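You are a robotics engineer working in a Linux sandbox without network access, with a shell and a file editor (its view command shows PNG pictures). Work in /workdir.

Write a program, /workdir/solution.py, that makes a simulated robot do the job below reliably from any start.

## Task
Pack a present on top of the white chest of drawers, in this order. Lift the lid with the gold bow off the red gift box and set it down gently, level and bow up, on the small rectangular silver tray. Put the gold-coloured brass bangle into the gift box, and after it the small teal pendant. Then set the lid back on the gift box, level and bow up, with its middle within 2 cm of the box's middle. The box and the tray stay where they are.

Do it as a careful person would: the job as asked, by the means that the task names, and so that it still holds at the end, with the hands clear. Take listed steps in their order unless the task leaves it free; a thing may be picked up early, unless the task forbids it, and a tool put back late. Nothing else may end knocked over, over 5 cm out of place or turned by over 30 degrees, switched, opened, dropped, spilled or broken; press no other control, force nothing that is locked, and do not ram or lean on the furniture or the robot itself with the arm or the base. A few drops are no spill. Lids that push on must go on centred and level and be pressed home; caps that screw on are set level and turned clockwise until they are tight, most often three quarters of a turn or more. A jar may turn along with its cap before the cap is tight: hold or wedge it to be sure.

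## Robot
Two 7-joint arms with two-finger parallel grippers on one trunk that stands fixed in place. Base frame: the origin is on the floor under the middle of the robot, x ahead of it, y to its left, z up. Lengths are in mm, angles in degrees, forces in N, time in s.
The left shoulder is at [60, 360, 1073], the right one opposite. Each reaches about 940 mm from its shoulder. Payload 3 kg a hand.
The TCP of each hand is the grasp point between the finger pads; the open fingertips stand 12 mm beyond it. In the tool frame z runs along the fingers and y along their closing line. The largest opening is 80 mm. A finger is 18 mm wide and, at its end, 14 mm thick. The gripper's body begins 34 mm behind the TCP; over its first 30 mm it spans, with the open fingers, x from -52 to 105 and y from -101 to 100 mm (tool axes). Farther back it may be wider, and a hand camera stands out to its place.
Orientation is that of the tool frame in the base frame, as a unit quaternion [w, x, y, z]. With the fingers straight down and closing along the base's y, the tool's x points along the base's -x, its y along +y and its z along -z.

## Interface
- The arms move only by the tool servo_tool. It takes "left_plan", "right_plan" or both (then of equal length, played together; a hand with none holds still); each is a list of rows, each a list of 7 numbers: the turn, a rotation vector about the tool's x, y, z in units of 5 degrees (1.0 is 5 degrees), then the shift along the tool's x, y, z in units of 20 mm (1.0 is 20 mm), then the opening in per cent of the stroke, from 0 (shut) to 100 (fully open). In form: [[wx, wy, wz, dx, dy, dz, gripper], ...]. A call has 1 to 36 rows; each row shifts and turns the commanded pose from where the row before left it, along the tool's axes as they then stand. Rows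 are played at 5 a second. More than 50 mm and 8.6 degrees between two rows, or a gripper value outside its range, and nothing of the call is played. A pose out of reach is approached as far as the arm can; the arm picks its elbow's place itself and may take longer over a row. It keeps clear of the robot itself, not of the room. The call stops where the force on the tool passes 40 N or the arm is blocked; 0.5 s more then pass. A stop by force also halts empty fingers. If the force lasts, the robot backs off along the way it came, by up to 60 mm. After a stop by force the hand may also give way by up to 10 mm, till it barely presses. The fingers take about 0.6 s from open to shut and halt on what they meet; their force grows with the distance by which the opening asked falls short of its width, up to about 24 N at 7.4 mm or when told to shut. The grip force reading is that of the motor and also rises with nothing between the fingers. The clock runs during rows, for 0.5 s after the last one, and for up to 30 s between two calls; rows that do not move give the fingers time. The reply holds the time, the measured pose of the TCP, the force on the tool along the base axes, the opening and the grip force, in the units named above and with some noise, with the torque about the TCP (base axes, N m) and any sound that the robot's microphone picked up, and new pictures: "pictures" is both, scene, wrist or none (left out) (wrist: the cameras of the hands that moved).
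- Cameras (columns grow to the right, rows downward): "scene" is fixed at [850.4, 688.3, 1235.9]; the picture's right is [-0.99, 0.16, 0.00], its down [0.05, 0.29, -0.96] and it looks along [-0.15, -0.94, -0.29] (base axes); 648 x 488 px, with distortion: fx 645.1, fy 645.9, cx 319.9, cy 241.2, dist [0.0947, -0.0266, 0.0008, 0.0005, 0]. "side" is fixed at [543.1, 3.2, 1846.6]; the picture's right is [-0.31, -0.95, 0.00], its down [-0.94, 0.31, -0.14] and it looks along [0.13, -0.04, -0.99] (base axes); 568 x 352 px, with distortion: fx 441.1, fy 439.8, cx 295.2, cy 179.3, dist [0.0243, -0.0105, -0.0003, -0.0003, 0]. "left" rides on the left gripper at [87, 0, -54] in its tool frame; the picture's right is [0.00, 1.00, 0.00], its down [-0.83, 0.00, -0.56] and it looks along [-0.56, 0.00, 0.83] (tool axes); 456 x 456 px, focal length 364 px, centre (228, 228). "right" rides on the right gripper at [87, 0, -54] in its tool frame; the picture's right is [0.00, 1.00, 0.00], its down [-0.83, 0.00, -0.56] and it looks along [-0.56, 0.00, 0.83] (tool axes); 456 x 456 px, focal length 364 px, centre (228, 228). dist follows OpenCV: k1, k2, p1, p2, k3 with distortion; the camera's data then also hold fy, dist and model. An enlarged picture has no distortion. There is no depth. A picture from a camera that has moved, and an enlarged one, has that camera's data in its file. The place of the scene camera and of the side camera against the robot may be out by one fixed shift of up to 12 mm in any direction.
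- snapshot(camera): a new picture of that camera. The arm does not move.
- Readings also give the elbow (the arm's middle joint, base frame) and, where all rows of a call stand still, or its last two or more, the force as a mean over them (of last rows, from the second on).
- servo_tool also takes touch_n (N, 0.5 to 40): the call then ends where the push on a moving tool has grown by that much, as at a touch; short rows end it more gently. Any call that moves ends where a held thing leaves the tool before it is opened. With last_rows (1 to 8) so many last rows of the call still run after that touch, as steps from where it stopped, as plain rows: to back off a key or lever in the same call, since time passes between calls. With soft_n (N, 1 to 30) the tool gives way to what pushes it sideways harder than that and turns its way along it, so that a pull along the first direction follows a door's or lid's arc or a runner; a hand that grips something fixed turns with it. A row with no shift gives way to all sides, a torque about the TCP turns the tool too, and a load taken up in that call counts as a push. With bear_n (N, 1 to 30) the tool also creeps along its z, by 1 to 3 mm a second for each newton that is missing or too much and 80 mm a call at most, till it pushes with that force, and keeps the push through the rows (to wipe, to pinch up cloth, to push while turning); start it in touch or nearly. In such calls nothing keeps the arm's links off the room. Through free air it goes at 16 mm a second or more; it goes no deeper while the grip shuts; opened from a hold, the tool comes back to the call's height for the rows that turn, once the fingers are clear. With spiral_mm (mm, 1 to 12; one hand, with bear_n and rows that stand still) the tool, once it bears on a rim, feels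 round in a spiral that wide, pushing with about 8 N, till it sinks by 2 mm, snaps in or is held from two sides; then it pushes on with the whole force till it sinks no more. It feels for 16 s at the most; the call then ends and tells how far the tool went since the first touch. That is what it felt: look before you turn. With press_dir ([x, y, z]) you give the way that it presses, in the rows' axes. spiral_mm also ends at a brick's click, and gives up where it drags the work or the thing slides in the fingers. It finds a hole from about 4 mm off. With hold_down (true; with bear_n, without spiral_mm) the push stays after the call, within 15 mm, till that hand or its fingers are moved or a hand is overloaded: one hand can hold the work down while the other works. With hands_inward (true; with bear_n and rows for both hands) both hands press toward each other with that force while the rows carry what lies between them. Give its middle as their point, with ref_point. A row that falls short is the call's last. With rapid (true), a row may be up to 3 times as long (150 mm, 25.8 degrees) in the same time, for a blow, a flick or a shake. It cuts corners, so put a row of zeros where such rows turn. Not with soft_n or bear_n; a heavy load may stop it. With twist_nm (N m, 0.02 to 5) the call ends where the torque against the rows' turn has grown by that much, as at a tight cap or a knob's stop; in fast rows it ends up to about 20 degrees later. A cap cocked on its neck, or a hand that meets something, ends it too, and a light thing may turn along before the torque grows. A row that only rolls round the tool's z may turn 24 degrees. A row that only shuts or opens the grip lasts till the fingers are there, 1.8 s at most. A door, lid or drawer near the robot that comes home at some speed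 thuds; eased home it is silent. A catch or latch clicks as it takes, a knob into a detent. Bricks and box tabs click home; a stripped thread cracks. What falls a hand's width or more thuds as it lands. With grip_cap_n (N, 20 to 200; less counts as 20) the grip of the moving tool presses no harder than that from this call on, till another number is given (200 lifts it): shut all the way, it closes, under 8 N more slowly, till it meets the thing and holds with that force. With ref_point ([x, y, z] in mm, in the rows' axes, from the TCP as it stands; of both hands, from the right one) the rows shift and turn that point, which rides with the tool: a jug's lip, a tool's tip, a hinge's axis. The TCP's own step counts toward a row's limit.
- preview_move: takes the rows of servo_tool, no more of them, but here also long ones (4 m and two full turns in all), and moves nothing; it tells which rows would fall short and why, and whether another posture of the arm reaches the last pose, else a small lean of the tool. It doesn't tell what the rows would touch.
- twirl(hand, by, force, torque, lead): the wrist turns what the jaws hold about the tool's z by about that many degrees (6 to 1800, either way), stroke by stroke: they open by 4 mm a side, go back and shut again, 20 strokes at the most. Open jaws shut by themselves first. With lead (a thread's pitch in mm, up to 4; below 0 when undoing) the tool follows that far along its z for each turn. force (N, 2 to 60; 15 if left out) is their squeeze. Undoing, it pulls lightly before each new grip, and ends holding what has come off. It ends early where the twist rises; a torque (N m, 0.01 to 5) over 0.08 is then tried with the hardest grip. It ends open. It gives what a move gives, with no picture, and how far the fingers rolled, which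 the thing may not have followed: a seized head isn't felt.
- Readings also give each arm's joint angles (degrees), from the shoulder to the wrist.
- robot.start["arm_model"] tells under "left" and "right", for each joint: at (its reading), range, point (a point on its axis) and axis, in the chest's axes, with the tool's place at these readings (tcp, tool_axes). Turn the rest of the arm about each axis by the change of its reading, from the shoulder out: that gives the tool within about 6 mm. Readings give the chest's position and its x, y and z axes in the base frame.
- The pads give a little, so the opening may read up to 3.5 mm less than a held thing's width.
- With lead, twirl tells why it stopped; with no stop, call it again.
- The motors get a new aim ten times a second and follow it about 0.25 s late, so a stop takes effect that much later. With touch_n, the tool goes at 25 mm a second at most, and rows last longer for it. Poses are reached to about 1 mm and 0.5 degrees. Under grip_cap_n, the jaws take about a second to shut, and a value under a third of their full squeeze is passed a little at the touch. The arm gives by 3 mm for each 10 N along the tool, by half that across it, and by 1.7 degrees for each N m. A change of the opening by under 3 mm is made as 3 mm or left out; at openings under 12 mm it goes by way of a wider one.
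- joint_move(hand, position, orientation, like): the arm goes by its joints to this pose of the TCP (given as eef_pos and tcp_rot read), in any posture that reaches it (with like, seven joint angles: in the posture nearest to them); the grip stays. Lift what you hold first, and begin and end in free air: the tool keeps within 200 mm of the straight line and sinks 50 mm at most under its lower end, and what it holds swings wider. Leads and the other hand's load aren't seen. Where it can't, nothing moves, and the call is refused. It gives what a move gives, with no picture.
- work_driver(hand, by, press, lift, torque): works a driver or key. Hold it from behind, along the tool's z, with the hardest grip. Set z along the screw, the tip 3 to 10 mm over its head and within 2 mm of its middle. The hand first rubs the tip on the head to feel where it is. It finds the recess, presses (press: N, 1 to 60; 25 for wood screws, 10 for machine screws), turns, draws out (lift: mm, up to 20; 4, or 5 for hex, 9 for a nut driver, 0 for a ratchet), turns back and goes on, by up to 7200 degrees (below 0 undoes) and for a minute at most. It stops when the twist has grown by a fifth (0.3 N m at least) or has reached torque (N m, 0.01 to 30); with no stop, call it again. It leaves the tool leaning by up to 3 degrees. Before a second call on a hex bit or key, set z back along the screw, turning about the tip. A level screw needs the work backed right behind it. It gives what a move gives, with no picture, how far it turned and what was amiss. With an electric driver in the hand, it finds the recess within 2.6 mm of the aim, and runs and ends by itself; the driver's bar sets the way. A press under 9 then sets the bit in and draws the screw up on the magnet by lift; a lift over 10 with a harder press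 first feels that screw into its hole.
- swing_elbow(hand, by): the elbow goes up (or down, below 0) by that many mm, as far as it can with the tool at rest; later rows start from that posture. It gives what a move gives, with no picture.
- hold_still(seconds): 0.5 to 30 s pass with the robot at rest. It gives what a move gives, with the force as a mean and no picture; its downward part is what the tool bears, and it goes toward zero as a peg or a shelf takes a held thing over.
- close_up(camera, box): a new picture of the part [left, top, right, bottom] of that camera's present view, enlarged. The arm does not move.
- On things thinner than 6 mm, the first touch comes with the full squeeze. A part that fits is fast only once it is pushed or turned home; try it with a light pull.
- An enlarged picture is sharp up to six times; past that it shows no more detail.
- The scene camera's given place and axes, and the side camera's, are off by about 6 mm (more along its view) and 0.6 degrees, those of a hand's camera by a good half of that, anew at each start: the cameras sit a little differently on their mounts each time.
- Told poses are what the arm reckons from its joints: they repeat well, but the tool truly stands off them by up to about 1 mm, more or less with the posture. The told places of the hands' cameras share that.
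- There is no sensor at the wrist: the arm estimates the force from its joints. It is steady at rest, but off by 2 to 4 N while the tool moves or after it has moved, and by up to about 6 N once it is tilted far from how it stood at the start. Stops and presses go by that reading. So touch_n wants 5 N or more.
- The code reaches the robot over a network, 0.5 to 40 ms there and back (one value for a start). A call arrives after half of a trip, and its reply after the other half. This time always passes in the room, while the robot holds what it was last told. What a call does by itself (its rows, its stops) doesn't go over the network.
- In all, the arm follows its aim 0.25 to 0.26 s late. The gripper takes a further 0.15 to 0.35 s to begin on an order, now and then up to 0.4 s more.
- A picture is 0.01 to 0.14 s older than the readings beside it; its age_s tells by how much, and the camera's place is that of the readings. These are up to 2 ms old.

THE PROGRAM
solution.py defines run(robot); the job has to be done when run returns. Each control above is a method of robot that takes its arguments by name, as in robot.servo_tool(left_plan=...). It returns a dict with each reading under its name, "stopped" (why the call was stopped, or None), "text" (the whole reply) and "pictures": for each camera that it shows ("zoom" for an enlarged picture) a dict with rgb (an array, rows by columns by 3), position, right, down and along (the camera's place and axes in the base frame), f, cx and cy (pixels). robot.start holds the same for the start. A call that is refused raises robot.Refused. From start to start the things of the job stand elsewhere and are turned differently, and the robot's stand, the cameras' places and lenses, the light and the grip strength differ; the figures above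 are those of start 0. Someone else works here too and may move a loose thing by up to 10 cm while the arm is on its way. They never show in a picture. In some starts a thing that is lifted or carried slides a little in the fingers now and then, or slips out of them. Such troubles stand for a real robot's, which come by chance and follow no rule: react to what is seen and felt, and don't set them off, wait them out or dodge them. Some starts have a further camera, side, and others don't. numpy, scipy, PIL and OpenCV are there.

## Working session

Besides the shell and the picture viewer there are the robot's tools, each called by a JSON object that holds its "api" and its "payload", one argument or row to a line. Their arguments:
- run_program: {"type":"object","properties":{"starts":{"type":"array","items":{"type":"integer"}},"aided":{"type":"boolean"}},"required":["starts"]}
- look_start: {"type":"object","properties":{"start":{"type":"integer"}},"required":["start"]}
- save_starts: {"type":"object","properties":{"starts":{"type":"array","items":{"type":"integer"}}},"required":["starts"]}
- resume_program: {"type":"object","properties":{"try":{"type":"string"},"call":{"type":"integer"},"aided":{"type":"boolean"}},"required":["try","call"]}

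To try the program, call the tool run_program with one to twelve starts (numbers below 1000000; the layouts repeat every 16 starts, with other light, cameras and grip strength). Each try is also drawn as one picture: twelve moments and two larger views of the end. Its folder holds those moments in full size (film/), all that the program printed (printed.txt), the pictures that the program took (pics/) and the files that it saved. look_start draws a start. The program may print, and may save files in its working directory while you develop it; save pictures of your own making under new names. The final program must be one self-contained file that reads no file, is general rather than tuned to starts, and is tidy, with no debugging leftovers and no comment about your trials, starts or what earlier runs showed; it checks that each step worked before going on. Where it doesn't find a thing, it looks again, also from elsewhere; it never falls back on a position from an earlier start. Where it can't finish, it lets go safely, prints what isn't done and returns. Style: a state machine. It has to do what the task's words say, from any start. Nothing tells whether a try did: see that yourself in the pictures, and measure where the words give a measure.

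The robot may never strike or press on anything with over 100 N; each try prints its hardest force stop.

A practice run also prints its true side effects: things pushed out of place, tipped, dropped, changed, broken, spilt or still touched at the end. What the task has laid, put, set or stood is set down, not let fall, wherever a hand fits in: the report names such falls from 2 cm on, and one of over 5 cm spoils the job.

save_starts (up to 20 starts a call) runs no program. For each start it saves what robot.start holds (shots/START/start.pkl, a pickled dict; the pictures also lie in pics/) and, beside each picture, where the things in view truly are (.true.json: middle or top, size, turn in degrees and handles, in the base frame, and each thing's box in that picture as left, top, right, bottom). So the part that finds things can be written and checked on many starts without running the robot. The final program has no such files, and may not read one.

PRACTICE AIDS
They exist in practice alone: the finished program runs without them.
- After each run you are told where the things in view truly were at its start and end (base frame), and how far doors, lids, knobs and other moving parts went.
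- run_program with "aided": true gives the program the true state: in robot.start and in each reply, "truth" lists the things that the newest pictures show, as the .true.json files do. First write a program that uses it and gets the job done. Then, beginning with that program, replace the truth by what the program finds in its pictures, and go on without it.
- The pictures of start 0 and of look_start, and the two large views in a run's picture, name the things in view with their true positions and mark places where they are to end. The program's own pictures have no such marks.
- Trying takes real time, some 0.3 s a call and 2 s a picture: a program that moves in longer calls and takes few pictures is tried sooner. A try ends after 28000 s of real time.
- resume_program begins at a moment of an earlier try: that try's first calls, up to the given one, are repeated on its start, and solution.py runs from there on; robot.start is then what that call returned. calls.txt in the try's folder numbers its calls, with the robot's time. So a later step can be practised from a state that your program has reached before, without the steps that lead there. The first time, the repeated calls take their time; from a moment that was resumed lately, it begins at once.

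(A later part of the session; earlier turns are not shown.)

```bash
cd /workdir && cat src/e_room.py
```

```text
# ---------------------------------------------------------------- the room

def find_top(views):
    """The x of the top's front edge and the y of its middle, from where its white ends."""
    total = sum(view.plan((view.light - view.mask["thing"]).clip(0, 1) * view.free, TOP) for view in views)
    seen = sum(view.plan(view.free, TOP) for view in views)
    white = np.ma.masked_where(seen < 0.5, total / np.maximum(seen, 0.5))
    ahead = (white[4:] - white[:-4])[:120, np.abs(PLAN_Y) < 320].filled(0).mean(1)
    row = 2 + int(np.argmax(ahead))
    across = (white[:, 4:] - white[:, :-4])[row + 4:row + 60].filled(0).mean(0)
    width = int(TOP_WIDTH / CELL)
    across = ndimage.uniform_filter1d(across, 5)
    column = 2 + int(np.argmax(across[:-width] - across[width:]))
    return float(PLAN_X[row]), float(PLAN_Y[column] + TOP_WIDTH / 2)


def silhouettes(view, front, known):
    """The convex outlines of what stands in a view behind the front edge, but for the known bodies."""
    mask = ((view.mask["thing"] * view.free) > 0.5).astype(np.uint8)
    blank(mask, view.project(corners((front - 150, front), (-700, 700), (TOP,))), 4)
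    for points in known:
        blank(mask, view.project(points), 5)
    filled = np.zeros_like(mask)
    for contour in cv2.findContours(mask, cv2.RETR_EXTERNAL, cv2.CHAIN_APPROX_SIMPLE)[0]:
        cv2.fillConvexPoly(filled, cv2.convexHull(contour), 1)
    return filled


def clutter_heights(views, allowed, known):
    """For each cell of the plan, how high something stands there, leaving out the known bodies.

    A column rises while no view sees the white top through it. A wide thing would so seem tall: it is
    cut off well over the height at which it makes up most of its outline in the views.
    """
    filled = [silhouettes(view, PLAN_X[allowed.any(1)][0], known) for view in views]
    free = [(view.free > 0.9).astype(np.uint8) for view in views]
    left = [mask & seen for mask, seen in zip(filled, free)]
    column, heights, rise = allowed > 0, np.zeros(allowed.shape), 4.0
    levels, gains = np.arange(0.0, 200.0, rise), []
    for z in TOP + levels:
        seen = np.array([view.plan(mask, z) for view, mask in zip(views, free)])
        full = np.array([view.plan(mask, z) for view, mask in zip(views, filled)])
        column &= np.all(full >= seen, 0) & (np.any(seen, 0) | (z > TOP))
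        solid = cv2.morphologyEx(column.astype(np.uint8), cv2.MORPH_OPEN, band(0, 8).astype(np.uint8))
        if z == TOP:
            labels, count = ndimage.label(solid)
        heights += rise * solid
        gain = sum(view.plan(mask, z) & solid for view, mask in zip(views, left))
        gains.append(ndimage.sum(gain, labels, np.arange(count + 1)))
        for view, mask in zip(views, left):
            mask &= 1 - cv2.warpPerspective(solid, view.plan_to_picture(z), mask.shape[::-1])
    explained = np.cumsum(gains[1:], 0)
    enough = levels[1 + np.argmax(explained >= 0.6 * explained[-1], 0)]
    wide = np.bincount(labels.ravel()) * CELL ** 2 > 4000
    return np.minimum(heights, np.where(wide, 2 * enough + 4, np.inf)[labels])


def block(half_x, half_y, low, high):
    """Points that fill a cuboid."""
    return corners(*(np.linspace(a, b, int((b - a) / 5) + 2)
                     for a, b in ((-half_x, half_x), (-half_y, half_y), (low, high))))


BODIES = {
    "lid": np.vstack([block(LID_HALF, LID_HALF, 0, LID_HEIGHT),
                      block(LID_HALF, 9, LID_HEIGHT, KNOT_TOP) @ turn(UP * LOOP_TURN).T]),
    "box": block(BOX_HALF, BOX_HALF, 0, BOX_HEIGHT),
    "tray": block(*TRAY_HALF, 0, TRAY_HEIGHT),
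    "bangle": np.vstack([circle(RING_OUTSIDE, z) for z in (0, RING_HEIGHT / 2, RING_HEIGHT)]),
    "pendant": np.vstack([circle(DISC_RADIUS, 0, 16), circle(DISC_RADIUS, DISC_HEIGHT, 16), EYE]),
}
SYMMETRY = {"lid": 90.0, "box": 90.0, "tray": 180.0, "bangle": 0.1, "pendant": 360.0}


class Scene:
    """What is known of the top: where it is, the poses of the things, and the clutter on it."""

    def __init__(self, views):
        self.front, self.middle = find_top(views)
        self.on_top = np.outer((PLAN_X > self.front) & (PLAN_X < self.front + TOP_DEPTH),
                               np.abs(PLAN_Y - self.middle) < TOP_WIDTH / 2).astype(np.float32)
        self.poses, self.face_down = {}, False
        self.clutter = np.zeros((0, 3))
        self.failed = []    # tool poses at which a grip was tried in vain

    def map_clutter(self, views):
        heights = clutter_heights(views, self.on_top, [pose(BODIES[name]) for name, pose in self.poses.items()])
        rows, columns, levels = np.nonzero(heights[::2, ::2, None] >= np.arange(4.0, 204.0, 4.0))
        self.clutter = np.column_stack([PLAN_X[2 * rows], PLAN_Y[2 * columns], TOP + 4.0 * (levels + 1)])

    def note_obstacle(self, place):
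        """Notes something that was felt under this place, as clutter that may be as big as the box."""
        self.clutter = np.vstack([self.clutter, block(55, 55, TOP, min(place[2], TOP + BOX_HEIGHT)) + [*place[:2], 0]])

    def with_pose(self, name, pose):
        other = copy(self)
        other.poses = {**self.poses, name: pose}
        return other

    def rest(self, name, place):
        """The height at which a thing lies level at a place."""
        def over(other, half):
            pose = self.poses.get(other)
            return other != name and pose is not None and np.all(np.abs(pose.inverse()(place)[:2]) < half)

        if name == "lid":
            return TOP + (LID_SEAT if over("box", 15) else TRAY_HEIGHT if over("tray", 30) else 0)
        if name == "box":
            return TOP
        if over("lid", LID_HALF):
            return self.poses["lid"].p[2] + LID_HEIGHT
        return TOP + (BOX_FLOOR if over("box", BOX_INSIDE) or over("tray", TRAY_HALF) else 0)

    def locate(self, name, views, radius=np.inf):
        """Looks for a thing in the views, within radius of where it was, and notes its pose. Gives that or None."""
        old = self.poses.get(name)
        allowed = self.on_top
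        if old is not None:
            allowed = allowed * (np.hypot(PLAN_X[:, None] - old.p[0], PLAN_Y - old.p[1]) < radius)
        if not allowed.any():
            return None
        if name == "tray":
            pose = find_tray(views, allowed)
        else:
            pose = find_thing(name, views, allowed, lambda place: self.rest(name, place), old)
        if name == "pendant":
            self.face_down = pose is None
        if name == "pendant" and self.face_down:
            if "lid" in self.poses:
                views = [view.without(self.poses["lid"](BODIES["lid"])) for view in views]
            pose = find_thing("pendant's back", views, allowed, lambda place: self.rest(name, place))
        if pose is not None:
            period, last = SYMMETRY[name], old.yaw if old else 0.0
            pose = pose @ level(0, 0, 0, period * round(wrap(last - pose.yaw) / period))
            pose = self.poses[name] = turned_to_fit(name, pose, views)
        return pose

    def locate_box(self, views, radius=np.inf, inside=True):
        """Looks for the open box. What is packed in it moves along and, with inside, is looked for as well."""
        before = self.poses["box"]
        packed = [name for name in ("bangle", "pendant") if self.holds("box", name)]
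        pose = self.locate("box", views, radius)
        for name in packed if pose else ():
            self.poses[name] = self.poses[name].moved(pose.p - before.p)
            if inside:
                self.locate(name, views, 25)
        return pose

    def holds(self, target, name):
        """Whether a thing, as last seen, is where it belongs on or in its target."""
        if name not in self.poses or target not in self.poses:
            return False
        pose, off = self.poses[name], apart(self.poses[name].p, self.poses[target].p)
        height = pose.p[2] - TOP
        if target == "tray":
            return off < 18 and pose.tilt < 7 and abs(height - TRAY_HEIGHT) < 6
        if name == "lid":
            return off < 10 and pose.tilt < 4 and height < LID_SEAT + 6
        if name == "bangle":
            return off < 12 and pose.tilt < 15 and height < BOX_FLOOR + 9
        return off < BOX_INSIDE and height < BOX_HEIGHT - 8

    def is_hidden(self, name):
        """Whether a thing, as last seen, is packed in the box or is the tray with the lid over it."""
        if name == "tray" and "tray" in self.poses and "lid" in self.poses:
            return np.all(np.abs(self.poses["tray"].inverse()(self.poses["lid"].p)[:2]) < np.add(TRAY_HALF, LID_HALF))
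        return name != "lid" and self.holds("box", name)

    def is_screened(self, name, eye):
        """Whether other things stand between a good part of a thing and the eye."""
        rim = self.poses[name](BODIES[name][BODIES[name][:, 2] > BODIES[name][:, 2].max() - 1])
        rays = rim + np.linspace(0.04, 0.6, 30)[:, None, None] * (eye - rim)
        return np.mean(self.tree([name]).query(rays, distance_upper_bound=4)[0].min(0) < 3) > 0.15

    def tree(self, without, floor=-np.inf):
        """The points of all that stands on the top, but for the things in without and what is under floor."""
        bodies = [pose(BODIES[name]) for name, pose in self.poses.items() if name not in without]
        points = np.vstack([self.clutter, *bodies])
        return cKDTree(np.vstack([points[points[:, 2] > floor], np.zeros(3)]), balanced_tree=False)
```

```bash
cd /workdir && cat src/f_plan.py
```

```text
# ---------------------------------------------------------------- planning

LEANS, STEEP_LEANS = (15, 20, 25, 30, 35, 39, 42, 45, 50), (0, 5, 10)
ROOMY, TIGHT = 14.0, 4.0
EASY_REACH = 790.0

# The fingers' opening on the way in, as asked for the grip and as it then reads; the best lean; how far they
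# stay behind the thing's middle.
Grip = namedtuple("Grip", "entry squeeze width lean back", defaults=[0.0])
GRIPS = {"lid": Grip(38.0, 0.0, 17.0, 33), "bangle": Grip(12.0, 44.0, 33.0, 28), "pendant": Grip(37.0, 0.0, 24.6, 18)}
CRAMPED_DISC_GRIPS = [GRIPS["pendant"]._replace(entry=entry, back=back)
                      for entry, back in ((37, 3), (32, 0), (32, 3), (32, -3), (47, 0), (47, 3))]
KNOT_GRIP, RING_GRIP, DISC_GRIP, DISC_RELEASE = 46.0, 4.5, 1.5, 6.5
HOOK_DEPTH, HOOK_LIFT = 9.0, 15.0

CARRY_HEIGHT, HOVER, SHORT = TOP + BOX_HEIGHT + 16.0, 20.0, 12.0

Station = namedtuple("Station", "score tool joints")


def at_box(scene, place, radius=70.0):
    return "box" in scene.poses and apart(place, scene.poses["box"].p) < radius


def lift_at(scene, place):
    """How far the hand goes straight up and down over a thing at this place."""
    return max(HOVER, CARRY_HEIGHT - place[2] if at_box(scene, place) else 0)


class Space:
    """How clear of everything a hand stays. Its fingers and their load may touch the things in touched,
    and what those lie on."""

    def __init__(self, scene, opening, touched=(), load=None):
        carried = () if load is None else (load[0],)
        floor = min((pose.p[2] + 3 for name, pose in scene.poses.items() if name in touched), default=TOP - 1)
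        self.front, self.failed = scene.front, scene.failed
        self.for_body, self.for_tips = scene.tree(carried), scene.tree((*carried, *touched), floor)
        self.tips, self.load = finger_spheres(opening), load
        if load is not None:
            underside = BODIES[load[0]][BODIES[load[0]][:, 2] < 1]
            self.tips = np.vstack([self.tips, np.insert(load[1](underside), 3, 1.0, axis=1)])

    def gap(self, tree, spheres):
        x, _, z, radius = spheres.T
        things = tree.query(spheres[:, :3], distance_upper_bound=radius.max() + 30)[0]
        wall = self.front + TOP_DEPTH - x
        cabinet = np.hypot(np.maximum(self.front + CABINET_BEHIND_FRONT - x, 0), np.maximum(CABINET_UNDERSIDE - z, 0))
        return np.min(np.minimum.reduce([things, wall, cabinet]) - radius)

    def clearance(self, arm, joints, tool):
        """The least gap, that of the fingers counting double as their place is better known.
        A load that is not well over the top counts as tight."""
        body = np.vstack([arm.spheres(joints), placed(tool, HAND_SPHERES)])
        most = np.clip(tool(self.load[1].p)[0] - self.front, TIGHT + 1, 30) if self.load else 30
        return min(most, np.min(body[:, 2] - body[:, 3]) - TOP, self.gap(self.for_body, body),
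                   2 * self.gap(self.for_tips, placed(tool, self.tips)))

    def along(self, arm, joints, poses, enough=TIGHT):
        """The least clearance on the straight ways between the poses, or the first that is under enough."""
        least = np.inf
        for a, b in zip(poses, poses[1:]):
            for tool in a.steps_to(b, 18, 6):
                joints = arm.solve(joints, tool)
                least = -np.inf if joints is None else min(least, self.clearance(arm, joints, tool))
                if least < enough:
                    return least
        return least

    def rate(self, arm, joints, tool, cost, lift):
        """A station, scored by its clearance, also when lifted, and by how easily the arm stands there; or None."""
        askew, gap = abs(wrap(tool_heading(tool) - heading_of(tool.p - arm.shoulder))), np.inf
        for pose in (tool.moved(UP * lift), tool) if lift else (tool,):
            joints = arm.solve(joints, pose) if askew < 100 else None
            if joints is None or arm.slack(joints) < 0:
                return None
            gap = min(gap, self.clearance(arm, joints, pose))
            if gap < TIGHT:
                return None
        # A wrist that is bent backward makes the arm wind itself up.
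        ease = 0.4 * min(arm.slack(joints), 25) - 0.1 * askew - max(askew - 75, 0) - max(-joints[5], 0)
        cost += 10 * sum(tool.is_near(other, 20, 12) for other in self.failed)
        return Station(gap - 2 * max(ROOMY - gap, 0) + ease - cost, tool, joints)

    def best(self, arm, joints, options, lift=0.0):
        """The best station among options, which are (tool pose, cost); or None."""
        stations = filter(None, (self.rate(arm, joints, tool, cost, lift) for tool, cost in options))
        return max(stations, key=lambda station: station.score, default=None)

    def headroom(self, arm, joints, tool, wanted):
        """The height to which the tool can rise and keep the wanted clearance."""
        z = tool.p[2]
        while z < TOP + 220 and self.along(arm, joints, [tool.at_height(z), tool.at_height(z + 8)], wanted) >= wanted:
            z += 8
        return z

    def route(self, arm, joints, start, goal):
        """The lowest and straightest roomy way to goal as a list of poses, else the clearest, else None.
        At each end it goes straight up as far as there is room, and out from under the cabinet if need be."""
        there = arm.solve(joints, goal)
        if there is None:
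            return None
        now = self.clearance(arm, joints, start) - 1
        wanted = min(ROOMY, now, self.clearance(arm, there, goal) - 1)
        tops = self.headroom(arm, joints, start, wanted), self.headroom(arm, there, goal, wanted)
        base = min(max(start.p[2], goal.p[2]), TOP + 110)
        ways = []
        for rise, *shifts in product((0, 12, 25, 45, 70, 110), (0, 80, 170), (0, 80, 170)):
            legs = []
            for end, top, shift in zip((start, goal), tops, shifts):
                up = end.at_height(np.clip(base + rise, end.p[2], top))
                out = up.moved([-shift, 0, 0])
                legs.append([end, up, out, out.at_height(max(base + rise, end.p[2])) if shift else out])
            way = distinct(legs[0]) + distinct(legs[1])[::-1]
            ways.append((6 * rise + sum(np.linalg.norm(a.p - b.p) for a, b in zip(way, way[1:])), way))
        best, best_gap = None, min(TIGHT - 2, now)
        for _, way in sorted(ways, key=lambda item: item[0]):
            gap = self.along(arm, joints, way, best_gap + 1 if best else best_gap)
            if gap >= best_gap + bool(best):
                best, best_gap = way[1:], gap
                if gap >= wanted:
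                    break
        return best


def distinct(poses):
    """The poses without those that lie where the one before does."""
    return poses[:1] + [b for a, b in zip(poses, poses[1:]) if np.linalg.norm(a.p - b.p) > 1]


def tool_heading(tool):
    return heading_of(tool.R[:, 1]) + 90.0


def tip_depth(lean):
    """How far the fingertips reach under the TCP."""
    return FINGER_HALF * np.sin(np.radians(lean)) + FINGER_TIP * np.cos(np.radians(lean))


def grips(name, lean, grip):
    """Tool poses in a thing's frame, with their costs: they hold the lid by its knot, the bangle from
    inside, and the pendant by its rim, clear of its eye."""
    axes, spins = leaning(0, lean), np.arange(0, 360, 7.5)
    if name == "lid":
        place, costs = UP * KNOT_GRIP - 4.5 * axes[:, 2], {LOOP_TURN / 2: 0, LOOP_TURN / 2 + 180: 0}
    elif name == "bangle":
        # The more they lean, the sooner the fingers meet the box's rim.
        place, costs = (-2, 0, RING_GRIP + tip_depth(lean)), dict.fromkeys(spins, max(lean - 35, 0))
    else:
        place = (-grip.back, 0, DISC_GRIP - abs(grip.back) / 3 + tip_depth(lean))
        costs = {spin: min(max(abs(wrap(spin, 180)) - 35, 0) ** 2 / 40, 25) for spin in spins
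                 if np.abs(EYE @ toward(spin + 90)).max() < grip.entry / 2 and (grip.back >= 0 or lean <= 20)}
    return [(level(0, 0, 0, spin) @ Pose(place, axes), cost) for spin, cost in costs.items()]


def free_spots(scene, name):
    """A few places on the top with room for a thing, between the arms and where any lean suits them.
    The lid may have to stay there, so it keeps away from where the hands have work."""
    grid = corners(scene.front + np.arange(75.0, 290.0, 15.0), scene.middle + np.arange(-360.0, 361.0, 15.0), (TOP,))
    room = scene.tree([name]).query(grid + UP * 5)[0] - np.linalg.norm(BODIES[name][:, :2], axis=1).max()
    cost = np.hypot(grid[:, 0] - EASY_REACH, grid[:, 1] / 2) - 4 * np.minimum(room, 45) + 1000 * (room < 0)
    for other in {"box", "bangle", "pendant"} & set(scene.poses) if name == "lid" else ():
        cost += 3 * np.maximum(190 - np.linalg.norm(grid - scene.poses[other].p, axis=1), 0)
    spots = []
    for spot in grid[np.argsort(cost)]:
        if len(spots) < 4 and all(apart(spot, other) > 40 for other in spots):
            spots.append(spot)
    return spots


def seats(scene, name, target):
    """The poses in which a thing may be let go at its target, with their costs."""
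    if target == "top":
        return [(level(*spot, yaw), 3 * rank) for rank, spot in enumerate(free_spots(scene, name))
                for yaw in range(0, 360, 20)]
    if target == "tray":
        # Turned against the tray, the lid bridges the tray's rims and lies level.
        base, height = "tray", TRAY_HEIGHT
        costs = {yaw: abs(yaw % 90 - 45) / 10 for yaw in range(0, 360, 5) if 20 <= yaw % 90 <= 70}
    elif name == "lid":
        base, height, costs = "box", LID_SEAT, dict.fromkeys(range(0, 360, 90), 0)
    elif name == "bangle":
        base, height, costs = "box", BOX_FLOOR, dict.fromkeys(np.arange(0, 360, 7.5), 0)
    else:
        base, height, costs = "bangle", BOX_FLOOR + DISC_RELEASE, dict.fromkeys(range(0, 360, 10), 0)
    pose = scene.poses[base]
    return [(level(*pose.p[:2], TOP + height, pose.yaw + yaw), cost) for yaw, cost in costs.items()]


def nesting(tool, held):
    """Tool poses that seat a lid on a box that is a few mm off: its near corner dips past the box's rim
    and is drawn in till the box lies in it; then the lid is levelled. The last pose is the seat."""
    lid, rim = tool @ held, BOX_HEIGHT - LID_SEAT
    out = min((toward(lid.yaw + angle) for angle in range(45, 360, 90)), key=lambda way: way @ tool.R[:, 2])
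    dipped = Pose(lid.p + UP * (rim + 3), turn(8 * np.cross(UP, out)) @ lid.R)
    way = (dipped.moved(4.5 * out + 8 * UP), dipped.moved(4.5 * out), dipped.moved(-4 * out),
           lid.moved(-5.5 * out + UP * (rim - 5)), lid.moved(-5.5 * out))
    return [pose @ held.inverse() for pose in way]


def vantages(tool, back, rise):
    """Tool poses behind and over tool from which to look at its place, with their costs."""
    return [(tool.moved(UP * (rise + higher) - (back + farther) * toward(tool_heading(tool))),
             0.3 * abs(higher) + 0.4 * abs(farther))
            for higher in (-30, -15, 0, 12, 25, 40, 60) for farther in (-30, -15, 0, 15, 30)]


def touched_at(target):
    return (target, "bangle", "pendant") if target == "box" else (target,)


def beneath(scene, name):
    """The thing and what it lies on or in."""
    return [other for other, pose in scene.poses.items()
            if other == name or other in ("box", "tray") and apart(pose.p, scene.poses[name].p) < 30]


def best_place(scene, arm, joints, name, held, target):
    """The best station at which to let go of a thing that has the pose held in the tool's frame; or None.
    The hand feels its way into the box, so at a pinch it will do if the way is clear to a little short of there."""
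    space = Space(scene, GRIPS[name].width, touched_at(target), (name, held))
    options = seats(scene, name, target)
    for short in (0.0, SHORT) if target == "box" and name != "lid" else (0.0,):
        tools = [(seat.moved(UP * short) @ held.inverse(), cost + 2 * short) for seat, cost in options]
        station = space.best(arm, joints, tools, lift_at(scene, options[0][0].p) - short)
        if station:
            return station._replace(tool=station.tool.moved(-UP * short))
    return None


# What is moved and where to; the hand, its pose in the thing's frame and its opening on the way in; a drag's shift.
Plan = namedtuple("Plan", "score name target hand grip opening shift")


def score_of(plan):
    return plan.score if plan else -np.inf


def best_transfer(scene, hands, name, target, busy=None, grip=None):
    """The hand and tool pose that best take a thing from where it lies to its target, or None."""
    pose, grip, options = scene.poses[name], grip or GRIPS[name], []
    space = Space(scene, grip.entry, beneath(scene, name))
    for hand, lean in product(hands, LEANS + STEEP_LEANS * (target == "top")):
        pick = space.best(hand.arm, hand.joints, [(pose @ tool, cost) for tool, cost in grips(name, lean, grip)],
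                          lift_at(scene, pose.p))
        if pick:
            cost = 0.3 * abs(lean - grip.lean) + 0.5 * max(LEANS[0] - lean, 0) + 5 * (grip != GRIPS[name])
            options.append((pick, hand, 4 * (hand is busy) - cost))
    best = None
    for pick, hand, bonus in sorted(options, key=lambda option: -option[0].score - option[2]):
        if score_of(best) >= pick.score + bonus:
            break
        tool = pose.inverse() @ pick.tool
        place = best_place(scene, hand.arm, pick.joints, name, tool.inverse(), target)
        if score_of(place) + bonus > score_of(best):
            best = Plan(min(pick.score, place.score) + bonus, name, target, hand, tool, grip.entry, None)
    return best


def on_free_spot(scene, name):
    return scene.with_pose(name, level(*free_spots(scene, name)[0]))


def best_relay(scene, hands, name, target, least):
    """How to move a thing to a free spot from which one grip takes it to its target; or None.
    That second move has to score over least."""
    best = None
    if score_of(best_transfer(on_free_spot(scene, name), hands, name, target)) > least:
        for grip in [GRIPS[name]] + CRAMPED_DISC_GRIPS * (name == "pendant"):
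            best = max(best, best_transfer(scene, hands, name, "top", grip=grip), key=score_of)
            if score_of(best) > 0:
                break
    return best


def best_drag(scene, hands, least):
    """How to draw a bangle that is hard to reach nearer with one or both fingertips hooked into it; or None.
    Both the drag and the transfer after it have to score over least."""
    ring, options = scene.poses["bangle"], []
    for opening, aside, reach in ((0.0, 0, 24), (STROKE, 47, 26.5), (STROKE, -47, 26.5)):
        space = Space(scene, opening, ["bangle"])
        for hand, lean in product(hands, LEANS[3:-1]):
            c, s, _ = toward(lean)
            heel = FINGER_TIP * s - FINGER_HALF * c - HOOK_DEPTH * s / c
            hook = Pose((-reach - heel, aside, RING_HEIGHT - HOOK_DEPTH + tip_depth(lean)), leaning(0, lean))
            hooks = [(level(*ring.p, heading) @ hook, 0) for heading in range(-70, 60, 5)]
            station = space.best(hand.arm, hand.joints, hooks, HOOK_LIFT)
            if station:
                options.append((station, hand, opening))
    for station, hand, opening in sorted(options, key=lambda option: -option[0].score)[:6]:
        space, plans = Space(scene, opening, load=("bangle", station.tool.inverse() @ ring)), []
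        for swerve, length in product((0, -25, 25), (65, 100)):
            shift = -length * toward(tool_heading(station.tool) + swerve)
            gap = space.along(hand.arm, station.joints, [station.tool, station.tool.moved(shift)])
            score, later = min(station.score, 2 * gap), scene.with_pose("bangle", ring.moved(shift))
            after = gap >= TIGHT and score > least and best_transfer(later, [hand], "bangle", "box")
            if score_of(after) > least:
                plans.append(Plan(0.7 * score + 0.3 * after.score, "bangle", "top", hand, ring.inverse() @ station.tool,
                                  opening, shift))
        if plans:
            return max(plans, key=lambda plan: plan.score)
    return None


def best_plan(scene, hands, name, target, busy=None):
    """The best way to get on with a thing: straight to its target, else by drawing it nearer, else by way of
    a free spot. Or None."""
    plan = best_transfer(scene, hands, name, target, busy)
    if name == "bangle" and score_of(plan) < 6:
        plan = best_drag(scene, hands, score_of(plan) + 8) or plan
    if score_of(plan) < -5:
        relay = best_relay(scene, hands, name, target, score_of(plan) + 15)
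        plan = relay if score_of(relay) > score_of(plan) + 10 else plan
    return plan


def best_clearing(scene, hands, name, target):
    """How to take the lid aside if it is what bars the way to a thing; or None."""
    if name == "lid" or "lid" not in scene.poses or not best_plan(on_free_spot(scene, "lid"), hands, name, target):
        return None
    return best_transfer(scene, hands, "lid", "top")
```

```bash
cd /workdir && grep -n "^def \|^class " src/b_see.py && sed -n '/^def fit_thing/,$p' src/b_see.py
```

```text
10:def ramp(values, low, high):
14:def sample(image, uv):
19:def blank(image, uv, border):
26:class View:
106:class Edge(namedtuple("Edge", "points normals colour")):
113:def outline(vertices, uv, colour, spacing=5.0, hole=False):
127:def find_edges(view, colour, uv, normals, reach):
140:def nudged(pose, step):
144:def fit_pose(pose, views, edges_of, project, spread, reaches):
182:def best_few(found, spacing=12.0, most=5):
191:def pad_edges(view, mount):
202:def calibrate(views):
229:def rounded_square(half, radius, z):
254:def lid_edges(view, pose):
258:def within(uv, others):
264:def held_lid_edges(view, pose):
272:def box_edges(view, pose):
277:def bangle_edges(view, pose):
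287:def pendant_edges(view, pose):
291:def pendant_back_edges(view, pose):
295:def band(inner, outer):
302:def turned_grid(yaw, margin):
309:def mean_under(image, free, kernel):
316:def peaks(score, least, z):
325:class Blob(namedtuple("Blob", "cues least face heights yaws")):
341:def box_guesses(views, allowed):
381:def fit_thing(edges, pose, views, spread, reaches=USUAL):
385:def colour_share(views, colour, points):
391:def looks_right(name, pose, views):
397:def turned_to_fit(name, pose, views):
411:def starts_for(name, views, allowed, hint):
417:def find_thing(name, views, allowed, rest_at, hint=None):
435:def box_is_gone(pose, view):
444:def tray_cues(view):
452:def tray_is_gone(pose, view):
462:def find_tray(views, allowed):
def fit_thing(edges, pose, views, spread, reaches=USUAL):
    return fit_pose(pose, views, edges, lambda view, at, points: view.project(at(points)), spread, reaches)


def colour_share(views, colour, points):
    """How much of a colour there is at the points in sight, and how many they are."""
    values = np.concatenate([view.values(view.mask[colour], points) for view in views])
    return float(values.sum()) / max(len(values), 1), len(values)


def looks_right(name, pose, views):
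    return (-12 < pose.p[2] - TOP < 60 and pose.tilt < 60
            and all(least <= colour_share(views, colour, pose(points))[0] <= most
                    for colour, points, least, most in LOOKS[name].tests))


def turned_to_fit(name, pose, views):
    """Turns the lid's x axis along its loops, and the pendant's toward its eye."""
    if name == "lid":
        across = pose @ level(0, 0, 0, 90)
        (gold, count), (gold_across, count_across) = (colour_share(views, "gold", option(LOOP_RIMS))
                                                      for option in (pose, across))
        return across if gold_across > gold and count_across > 0.75 * count else pose
    if name == "pendant":
        golds = [(view, view.mask["gold"] + view.shade["ribbon"]) for view in views]
        return max((pose @ level(0, 0, 0, angle) for angle in range(0, 360, 5)),
                   key=lambda option: sum(view.values(gold, option(EYE)).sum() for view, gold in golds))
    return pose


def starts_for(name, views, allowed, hint):
    if hint:
        yield hint
    yield from LOOKS[name].guesses(views, allowed)


def find_thing(name, views, allowed, rest_at, hint=None):
    """The pose of a thing in the views, or None. It is taken to lie level at the height that rest_at gives
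    for its place, unless the views speak against that."""
    looks, best, best_share = LOOKS[name], None, 0.45 if len(views) == 1 else 0.35
    for start in starts_for(name, views, allowed, hint):
        pose, share, in_sight = fit_thing(looks.edges, start, views, looks.spread)
        rest = rest_at(pose.p)
        flat, flat_share, _ = fit_thing(looks.edges, level(*pose.p[:2], rest, pose.yaw), views, LYING, NEAR)
        benefit = 0.05 if pose.tilt > 6 else 0.25 if abs(rest - pose.p[2]) < 6 else 0.12
        if flat_share > share - benefit and abs(flat.p[2] - rest) < 4:
            pose, share = flat.at_height(rest), max(share, flat_share)
        if share > best_share and in_sight > 0.3 and looks_right(name, pose, views):
            best, best_share = pose, share
            if share > 0.7:
                break
    return best


def box_is_gone(pose, view):
    """Whether the view shows that the open box is no longer at or near this pose."""
    fits = [fit_thing(box_edges, pose, [view], LYING, reaches) for reaches in (USUAL, FAR)]
    return fits[0][2] > 0.15 and all(share < 0.35 for _, share, _ in fits)


TRAY_RIM_LEVEL = TOP + TRAY_HEIGHT - 2


def tray_cues(view):
    """Plans at the height of the tray's rim: where the view sees, sharp lines, and what is coloured or dark."""
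    flat = np.log(view.plan(view.light, TRAY_RIM_LEVEL) + 0.1)
    free = cv2.erode(view.plan(view.free, TRAY_RIM_LEVEL), np.ones((3, 3)))
    busy = ramp(np.hypot(cv2.Sobel(flat, -1, 1, 0), cv2.Sobel(flat, -1, 0, 1)), 0.15, 0.9)
    return np.array([free, free * busy, free * view.plan(view.mask["thing"], TRAY_RIM_LEVEL)])


def tray_is_gone(pose, view):
    """Whether the view shows that the tray's rim is no longer where this pose has it."""
    free, busy, _ = tray_cues(view)
    points = corners(np.arange(-62, 63, 4), np.arange(-42, 43, 4), (0,))
    rim = pose(points[np.any(np.abs(points[:, :2]) == np.subtract(TRAY_HALF, 3), 1)])
    uv = ((rim[:, 1::-1] - [PLAN_Y[0], PLAN_X[0]]) / CELL)[None]
    in_sight = sample(cv2.erode(free, np.ones((5, 5))), uv) > 0.9
    return in_sight.mean() > 0.15 and sample(cv2.dilate(busy, np.ones((5, 5))), uv)[in_sight].mean() < 0.55


def find_tray(views, allowed):
    """The tray: a rectangle of its size with four busy sides, plain round them and with no colour inside."""
    margin = 44
    window = tuple(slice(max(k.min() - margin, 0), k.max() + margin) for k in np.nonzero(allowed))
    seen, busy, colour = (cue[window] for cue in sum(map(tray_cues, views)))
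    busy, colour, free = busy / np.maximum(seen, 1), colour / np.maximum(seen, 1), np.minimum(seen, 1)
    best, best_score = None, 0.23
    for yaw in range(0, 180, 4):
        along, across = turned_grid(yaw, margin)
        u, v = np.abs(along) - TRAY_HALF[0], np.abs(across) - TRAY_HALF[1]
        ends, flanks, edge = (np.abs(u + 3) < 4) & (v < -6), (np.abs(v + 3) < 4) & (u < -6), np.maximum(u, v)
        sides = ends & (along > 0), ends & (along < 0), flanks & (across > 0), flanks & (across < 0)
        score = allowed[window] * (np.min([mean_under(busy, free, side) for side in sides], 0)
                                   - mean_under(busy, free, np.abs(edge - 9) < 3)
                                   - ramp(mean_under(colour, free, edge < -14), 0.25, 0.8))
        i, j = np.unravel_index(np.argmax(score), score.shape)
        if score[i, j] > best_score:
            best, best_score = level(PLAN_X[window[0]][i], PLAN_Y[window[1]][j], TOP, yaw), score[i, j]
    return best
```

```bash
cd /workdir && cat t43.py; cat t42.py; cat rec.py; ls runs/*/log.pkl | wc -l; nproc
```

```text
from t42 import *
import json
run='runs/050_start209/pics/'
def view(n,mount=MOUNT,op=80.0):
    f=glob.glob(run+'%03d_[lr]*.json'%n if isinstance(n,int) else run+n+'.json')[0]; d=json.load(open(f))
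    cam=Pose(d['position'],Rotation.from_matrix(np.array([d['right'],d['down'],d['along']]).T).as_matrix())
    return View({'rgb':cv2.imread(f[:-4]+'png')[...,::-1],'f':d['f'],'cx':d['cx'],'cy':d['cy']},cam@MOUNT.inverse(),op,mount)
L=[view(n) for n in (9,11,14)]; R=[view(n) for n in (19,22,24)]
ml,mr=calibrate([view('000_left')]+L),calibrate([view('000_right')]+R)
if __name__=='__main__':
  sc=Scene(L+R); print(sc.front)
  for n in ("lid","tray","bangle","pendant"): print(n,sc.locate(n,L+R).p.round(1))
  for n in (65,69,74,106,108,112,116,127,129,135,139,141,149,154,158,161,168,177,203,206,209,216,219,221):
    v=view(n,mr,40); t=v.tool; o=[]
    for name in ('bangle','pendant'):
        sc.poses.pop(name,None); r=sc.locate(name,[v]); o.append(r and (r.p.round(0).tolist(),round(wrap(r.yaw))))
    print(n,t.p.round(0),'lean %.0f head %.0f'%(180-t.tilt,wrap(tool_heading(t))),o)
# replays a logged run up to each plan, then perturbs the scene to see the planner's margins
import os; os.environ['OMP_NUM_THREADS']=os.environ['OPENBLAS_NUM_THREADS']='1'
import pickle,glob,sys,time
exec(''.join(open(f).read() for f in sorted(glob.glob(os.environ.get('SRC','src')+'/*.py'))))
cv2.setNumThreads(1)
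class Done(Exception): pass
class Rp:
    class Refused(Exception): pass
    def __init__(s,L): s.L=L; s.k=0; s.start=L[0][2]
    def __getattr__(s,n):
        def f(**kw):
            s.k+=1
            if s.k>=len(s.L): raise Done
            return s.L[s.k][2]
        return f
if __name__=='__main__':
  for run in sys.argv[1:]:
    L=pickle.load(open(run+'/log.pkl','rb')); p=Packer(Rp(L)); out=[]
    bp=best_plan
    def best_plan(scene,hands,name,target,busy=None):
        out.append((name,target,copy(scene).with_pose(name,scene.poses[name]),[(h.name,h.arm,h.joints.copy()) for h in hands],busy and busy.name))
        r=bp(scene,hands,name,target,busy); t=r and scene.poses[name]@r.grip
        print(name,scene.poses[name].p.round(0),'front',scene.front,r and '%s %s %.0f lean %.0f head %.0f'%(r.target,r.hand.name,r.score,180-t.tilt,wrap(tool_heading(t))))
        return r
    try: p.run()
    except Done: pass
    best_plan=bp
    pickle.dump([(n,t,{**sc.__dict__,'poses':{k:(v.p,v.R) for k,v in sc.poses.items()},'failed':[]},[(a,c) for a,b,c in hs],b,L[0][2]['arm_model'],L[0][2]['chest position'],L[0][2]['chest axes']) for n,t,sc,hs,b in out],open('v/plans_%s.pkl'%run[5:],'wb'))


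import builtins as _b, traceback as _tb, time as _t
_LOG = open("trace.txt", "w")
Pose.__repr__ = lambda self: "[%.1f, %.1f, %.1f] yaw %.1f tilt %.1f" % (*self.p, wrap(self.yaw), self.tilt)


def _note(*a):
    _b.print(*a, file=_LOG, flush=True)


def print(*a):
    _note("PRINT", *a)
    _b.print(*a)


class _Recorder:
    def __init__(self, robot):
        self._r, self.start, self.Refused = robot, robot.start, robot.Refused
        self.log = [("start", {}, robot.start)]

    def __getattr__(self, name):
        def call(**kw):
            reply = getattr(self._r, name)(**kw)
            self.log.append((name, kw, reply))
            h = kw.get("hand") or ("left" if "left_plan" in kw else "right")
            _note("      #%d %s t=%.0f n=%d %s op %.1f F%s q%s %s%s" % (
                len(self.log) - 1, h[0], reply["time_s"], len(kw.get(h + "_plan", "")), reply[h + "_eef_pos"], reply[h + "_opening"],
                [round(x) for x in reply[h + "_ft_force"]], [round(x) for x in reply[h + "_joint angles"]],
                "PIC " if reply.get("pictures") else "", "STOP " + reply["stopped"] if reply["stopped"] else ""))
            if reply.get("truth") and reply.get("pictures"):
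                _note("        truth", [(t["name"].split()[-1], t.get("centre"), t.get("yaw"), t.get("foot_top_z")) for t in reply["truth"]
                                 if t["name"] in ("box lid", "gift box", "brass bangle", "teal resin pendant")])
            return reply
        return call


def _wrap(cls, name, after):
    f = getattr(cls, name)

    def g(self, *a, **k):
        if after is None:
            _note("STATE", name, self.step)
        r = f(self, *a, **k)
        if after:
            _note("   ", name, after(self, a, r))
        return r
    setattr(cls, name, g)


for _n in "survey choose approach draw_nearer grasp free_lid pick_up leave_box carry set_down check set_aside recover search finish give_up".split():
    _wrap(Packer, _n, None)
_fits = []
_fit0 = fit_thing


def fit_thing(*a):
    r = _fit0(*a)
    _fits.append(r)
    return r


def _last(n=2):
    out = "nfit %d " % len(_fits) + " | ".join("%s %.2f %.2f" % f for f in _fits[-n:])
    _fits.clear()
    return out


_wrap(Scene, "locate", lambda s, a, r: "%s -> %s   %s" % (a[0], r, _last()))
_wrap(Packer, "still_held", lambda s, a, r: "%s held %s   %s" % (r, s.held.p.round(1), _last()))
_wrap(Packer, "clings", lambda s, a, r: "%s at %.1f   %s" % (r, (s.hand.pose @ a[0]).p[2], _last(6)))
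_bt = best_transfer
_big = box_is_gone


def box_is_gone(*a):
    r = _big(*a)
    _note("    box_is_gone", r, _last(1))
    return r


def best_transfer(scene, hands, name, *a, **k):
    r = _bt(scene, hands, name, *a, **k)
    t = r and scene.poses[name] @ r.grip
    _note("    plan", name, r and "%s %s score %.0f lean %.0f head %.0f op %.0f back %.0f" % (r.target, r.hand.name, r.score, 180 - t.tilt, wrap(tool_heading(t)), r.opening, np.hypot(*r.grip.p[:2])))
    return r


class _Hybrid:
    """Answers from an old log up to the resumed moment, then from the robot."""
    def __init__(self, robot, log):
        self._r, self._log, self.start, self.Refused, self._k = robot, log, log[0][2], robot.Refused, 0
        self._n = min(range(len(log)), key=lambda k: abs(log[k][2]["time_s"] - robot.start["time_s"]))
        _note("hybrid up to", self._n)

    def __getattr__(self, name):
        def call(**kw):
            if self._k < self._n:
                self._k += 1
                old = self._log[self._k]
                if old[0] != name or set(old[1]) != set(kw):
                    _note("MISMATCH", self._k)
                return old[2]
            return getattr(self._r, name)(**kw)
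        return call


def run(robot):
    import pickle, os
    resumed = robot.start["time_s"] > 5
    if resumed and os.path.exists("/workdir/v/resume.txt"):
        robot, resumed = _Hybrid(robot, pickle.load(open(open("/workdir/v/resume.txt").read().strip() + "/log.pkl", "rb"))), False
    r = _Recorder(robot)
    if resumed:
        _note("resumed", list(robot.start))
        z = [[0, 0, 0, 0, 0, 0, 100]]
        r.start = {**robot.start, **robot.servo_tool(left_plan=z, right_plan=z, pictures="wrist")}
        if "arm_model" not in r.start:
            r.start["arm_model"] = pickle.load(open("/workdir/runs/014_start52/log.pkl", "rb"))[0][2]["arm_model"]
        r.log[0] = ("start", {}, r.start)
    p = Packer(r)
    if resumed:
        for h in p.hands:
            if h.pose.p[0] > 700:
                h.move(Pose([620, h.pose.p[1], h.pose.p[2] + 25], h.pose.R))
                h.move(Pose([640, SIDE[h.name] * 260, TOP + 230], leaning(0, 35)))
                h.move(parked(h))
            h.easy_posture = h.joints
        p.unfold = p.survey
        init, closed = Scene.__init__, p.note_closed_box

        def keep(self, views):
            init(self, views)
            self._views = views
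        Scene.__init__ = keep

        def first():
            sc = p.scene
            if "box" not in sc.poses and sc.locate("box", sc._views):
                for n in ("bangle", "pendant", "lid"):
                    sc.locate(n, sc._views)
                if "tray" not in sc.poses:
                    sc.poses["tray"] = level(*sc.poses["lid"].p[:2], TOP, 0)
                p.step = 1
            closed()
        p.note_closed_box = first
    try:
        p.run()
    except Exception:
        _note(_tb.format_exc())
        raise
    finally:
        pickle.dump(r.log, open("log.pkl", "wb"))
179
2
```

```bash
cd /workdir && ls -d runs/*/log.pkl | cut -d/ -f2 | cut -c1-3 | uniq -c | tr '\n' ';'; echo; grep -v "^      #.*[0-9]\] $" runs/051_start241/trace.txt | sed -n 1,48p | cut -c1-170; cat t43.py >/dev/null; sed -n '/^LOOKS/,/^}/p' src/b_see.py; grep -n "BOX_SHAPE" src/*.py | head -3; ls v/resume.txt
```

```text
      1 006;     10 007;      1 008;      4 009;      6 010;     11 013;      5 014;      1 015;      1 016;     10 017;      2 018;      2 019;      6 020;     12 021;      1 022;     12 023;     12 024;      3 025;      3 026;      8 027;      1 028;      1 029;      1 030;      1 031;      1 032;     12 033;     12 034;      1 035;      1 036;     12 037;      1 038;      1 039;      1 040;      1 041;      1 042;     12 043;      1 045;      1 046;      1 047;      1 048;      1 049;      3 051;
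STATE survey 0
      #7 l t=15 n=1 [650.1, 450.0, 1244.6] op 80.0 F[-2, 0, -1] q[20, -16, -27, 126, -1, 23, -189] PIC 
      #9 l t=17 n=1 [649.7, 259.7, 1244.6] op 80.0 F[-2, 0, -3] q[16, -14, -5, 126, -20, 25, -156] PIC 
      #11 l t=19 n=1 [650.1, 70.4, 1245.9] op 80.0 F[-2, -2, -2] q[19, -2, 10, 110, -34, 36, -130] PIC 
      #15 r t=25 n=1 [649.5, -450.5, 1245.6] op 80.0 F[1, 1, 1] q[18, -16, -25, 127, 0, 23, -189] PIC 
      #17 r t=27 n=1 [649.7, -259.6, 1244.6] op 80.0 F[1, -1, 1] q[14, -14, -4, 126, -19, 25, -156] PIC 
      #19 r t=30 n=1 [650.0, -69.8, 1245.3] op 80.0 F[2, -1, 2] q[17, -2, 11, 110, -34, 36, -130] PIC 
    locate lid -> [909.0, -74.8, 869.5] yaw -0.4 tilt 3.7   nfit 2 [909.0, -74.8, 869.5] yaw -0.4 tilt 3.7 0.91 1.00 | [914.0, -73.4, 860.4] yaw 0.1 tilt 0.0 0.64 1.00
    locate tray -> [648.0, 74.0, 860.0] yaw -36.0 tilt 0.0   nfit 0 
    locate bangle -> [988.5, -262.1, 860.0] yaw 0.0 tilt 0.0   nfit 2 [987.2, -261.8, 862.4] yaw 2.5 tilt 0.7 0.88 1.00 | [988.5, -262.1, 860.3] yaw 5.4 tilt 0.0 0.85 1.0
    locate pendant -> [623.5, -217.1, 860.0] yaw -103.7 tilt 0.0   nfit 2 [623.5, -217.1, 858.9] yaw -1.7 tilt 0.0 0.87 1.00 | [623.5, -217.1, 860.0] yaw -3.7 tilt 0.0 0.
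STATE choose 0
    plan lid tray right score 19 lean 39 head 3 op 38 back 3
STATE approach 0
      #25 r t=48 n=1 [860.7, -78.0, 954.7] op 38.6 F[1, 0, 1] q[23, 49, -6, 75, -20, 19, -145] PIC 
    locate lid -> [908.8, -74.5, 866.0] yaw -0.2 tilt 0.0   nfit 2 [908.8, -74.5, 866.2] yaw -0.2 tilt 0.3 0.77 0.92 | [908.8, -74.5, 866.2] yaw -0.2 tilt 0.0 0.78 0.92
      #27 r t=50 n=1 [906.6, -74.1, 957.3] op 38.6 F[1, 0, 0] q[20, 60, -2, 54, -18, 28, -150] PIC 
    locate lid -> [908.9, -74.2, 866.0] yaw -0.1 tilt 0.0   nfit 2 [908.9, -74.2, 866.0] yaw -0.2 tilt 0.2 0.80 0.73 | [908.9, -74.2, 865.9] yaw -0.1 tilt 0.0 0.80 0.73
STATE grasp 0
STATE pick_up 0
      #32 r t=60 n=1 [905.9, -75.0, 956.8] op 17.1 F[1, 0, 0] q[20, 60, -2, 55, -19, 28, -149] PIC 
    still_held True held [-28.7  -0.2  40.4]   nfit 2 [909.2, -74.8, 907.4] yaw -3.2 tilt 0.6 1.00 0.43 | [909.2, -74.8, 907.4] yaw -3.2 tilt 0.6 1.00 0.43
STATE leave_box 0
      #34 r t=61 n=1 [870.9, -76.3, 957.3] op 17.1 F[0, 0, 2] q[24, 51, -6, 72, -19, 21, -146] PIC 
    still_held True held [-28.6  -0.2  40.5]   nfit 2 [874.3, -76.1, 907.9] yaw -3.3 tilt 0.8 1.00 0.35 | [874.3, -76.1, 907.9] yaw -3.3 tilt 0.8 1.00 0.34
    box_is_gone False nfit 2 [909.7, -74.2, 860.5] yaw -1.6 tilt 0.0 1.00 0.38
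STATE carry 0
      #36 r t=66 n=1 [584.3, 50.6, 958.5] op 17.1 F[1, 0, 0] q[61, 22, -28, 122, -44, 2, -119] PIC 
    still_held True held [-28.4  -0.3  40.4]   nfit 2 [587.2, 51.5, 909.2] yaw 14.1 tilt 0.4 0.92 0.51 | [587.2, 51.5, 909.2] yaw 14.1 tilt 0.5 0.92 0.51
STATE set_down 0
      #39 r t=69 n=1 [645.2, 72.8, 938.6] op 17.1 F[0, 1, 2] q[43, 31, -10, 109, -35, 3, -135] PIC 
    still_held True held [-28.5  -0.2  40.4]   nfit 2 [647.8, 73.4, 889.3] yaw 19.1 tilt 0.5 0.95 0.51 | [647.8, 73.4, 889.3] yaw 19.1 tilt 0.5 0.95 0.51
      #41 r t=74 n=26 [645.3, 72.2, 918.9] op 17.1 F[2, 0, 4] q[47, 34, -16, 109, -33, 0, -135] STOP stopped in row 17 (right hand): the force on the tool changed by as m
      #44 r t=77 n=1 [645.4, 72.6, 939.0] op 38.1 F[1, 1, 1] q[45, 31, -12, 110, -33, 3, -137] PIC 
    clings False at 889.7   nfit 6 [652.8, 63.7, 889.9] yaw 18.8 tilt 0.3 0.00 0.51 | [649.2, 64.1, 874.9] yaw 18.6 tilt 5.6 0.40 0.48 | [648.4, 73.0, 869.7] yaw 18.8 til
STATE check 0
      #47 r t=80 n=1 [604.7, 53.3, 960.4] op 38.1 F[1, 0, 2] q[51, 23, -18, 119, -38, 1, -131] PIC 
    locate lid -> [648.4, 72.9, 869.0] yaw 18.7 tilt 0.0   nfit 2 [648.4, 73.0, 869.5] yaw 18.7 tilt 0.4 0.78 0.96 | [648.4, 72.9, 869.4] yaw 18.7 tilt 0.0 0.78 0.96
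STATE choose 0
    plan bangle None
    plan bangle box right score -14 lean 39 head 8 op 12 back 2
    plan bangle box right score -1 lean 35 head 8 op 12 back 2
STATE approach 1
      #51 r t=92 n=1 [909.5, -263.6, 937.9] op 80.0 F[1, 0, 0] q[29, 58, -31, 67, -18, 30, -113] PIC 
    locate bangle -> [986.0, -263.4, 860.0] yaw 0.0 tilt 0.0   nfit 2 [985.9, -263.4, 860.9] yaw -1.9 tilt 0.3 0.96 1.00 | [986.0, -263.4, 860.5] yaw -3.5 tilt 0.0 0.96 1
      #54 r t=94 n=1 [944.2, -291.7, 896.9] op 80.0 F[0, 1, 2] q[20, 71, -27, 48, -15, 34, -117] PIC 
    locate bangle -> [985.5, -263.6, 860.0] yaw 0.0 tilt 0.0   nfit 2 [985.4, -263.7, 860.9] yaw 0.5 tilt 0.7 0.90 0.74 | [985.5, -263.6, 860.5] yaw -0.5 tilt 0.0 0.91 0.
STATE draw_nearer 1
LOOKS = {
    "lid": Looks(lid_edges,
                 Blob([("red", band(20, 44), 1.0), ("gold", band(0, 12), 0.4)],
                      0.6, LID_HEIGHT, (LID_SEAT, 28.0), (0, 22, 45, 67)),
                 LOOSE, [("wrap", LID_FACE, 0.5, 1)]),
    "box": Looks(box_edges, box_guesses, LYING, [("red", circle(25, BOX_HEIGHT), 0, 0.3)]),
    "bangle": Looks(bangle_edges,
                    Blob([("gold", band(29, 36), 1.5), ("gold", band(0, 22), -1.0), ("gold", band(42, 48), -1.0)],
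                         0.25, RING_HEIGHT / 2, (0.0, 14.0, 30.0), (0,)),
                    LOOSE, []),
    "pendant": Looks(pendant_edges,
                     Blob([("teal", band(0, 10), 1.0), ("teal", band(16, 22), -2.0)],
                          0.4, DISC_HEIGHT, (0.0, 30.0), (0,)),
                     LEVEL, [("teal", circle(7, DISC_HEIGHT), 0.4, 1)]),
    "pendant's back": Looks(pendant_back_edges,
                            Blob([("gold", band(0, 11), 1.0), ("gold", band(17, 23), -2.0)],
                                 0.5, DISC_HEIGHT, (0.0,), (0,)),
                            LYING, [("gold", circle(7, DISC_HEIGHT), 0.5, 1),
                                    ("gold", circle(19, DISC_HEIGHT), 0, 0.25)]),
}
src/b_see.py:245:BOX_SHAPE = np.vstack([rounded_square(BOX_HALF, 2.5, z) for z in (0.0, BOX_HEIGHT - 0.5)])
src/b_see.py:273:    return [outline(BOX_SHAPE, view.project(pose(BOX_SHAPE)), "rim"),
src/g_job.py:408:            edges, view = held_lid_edges, view.without(self.scene.poses["box"](BOX_SHAPE))ls: cannot access 'v/resume.txt': No such file or directory
```

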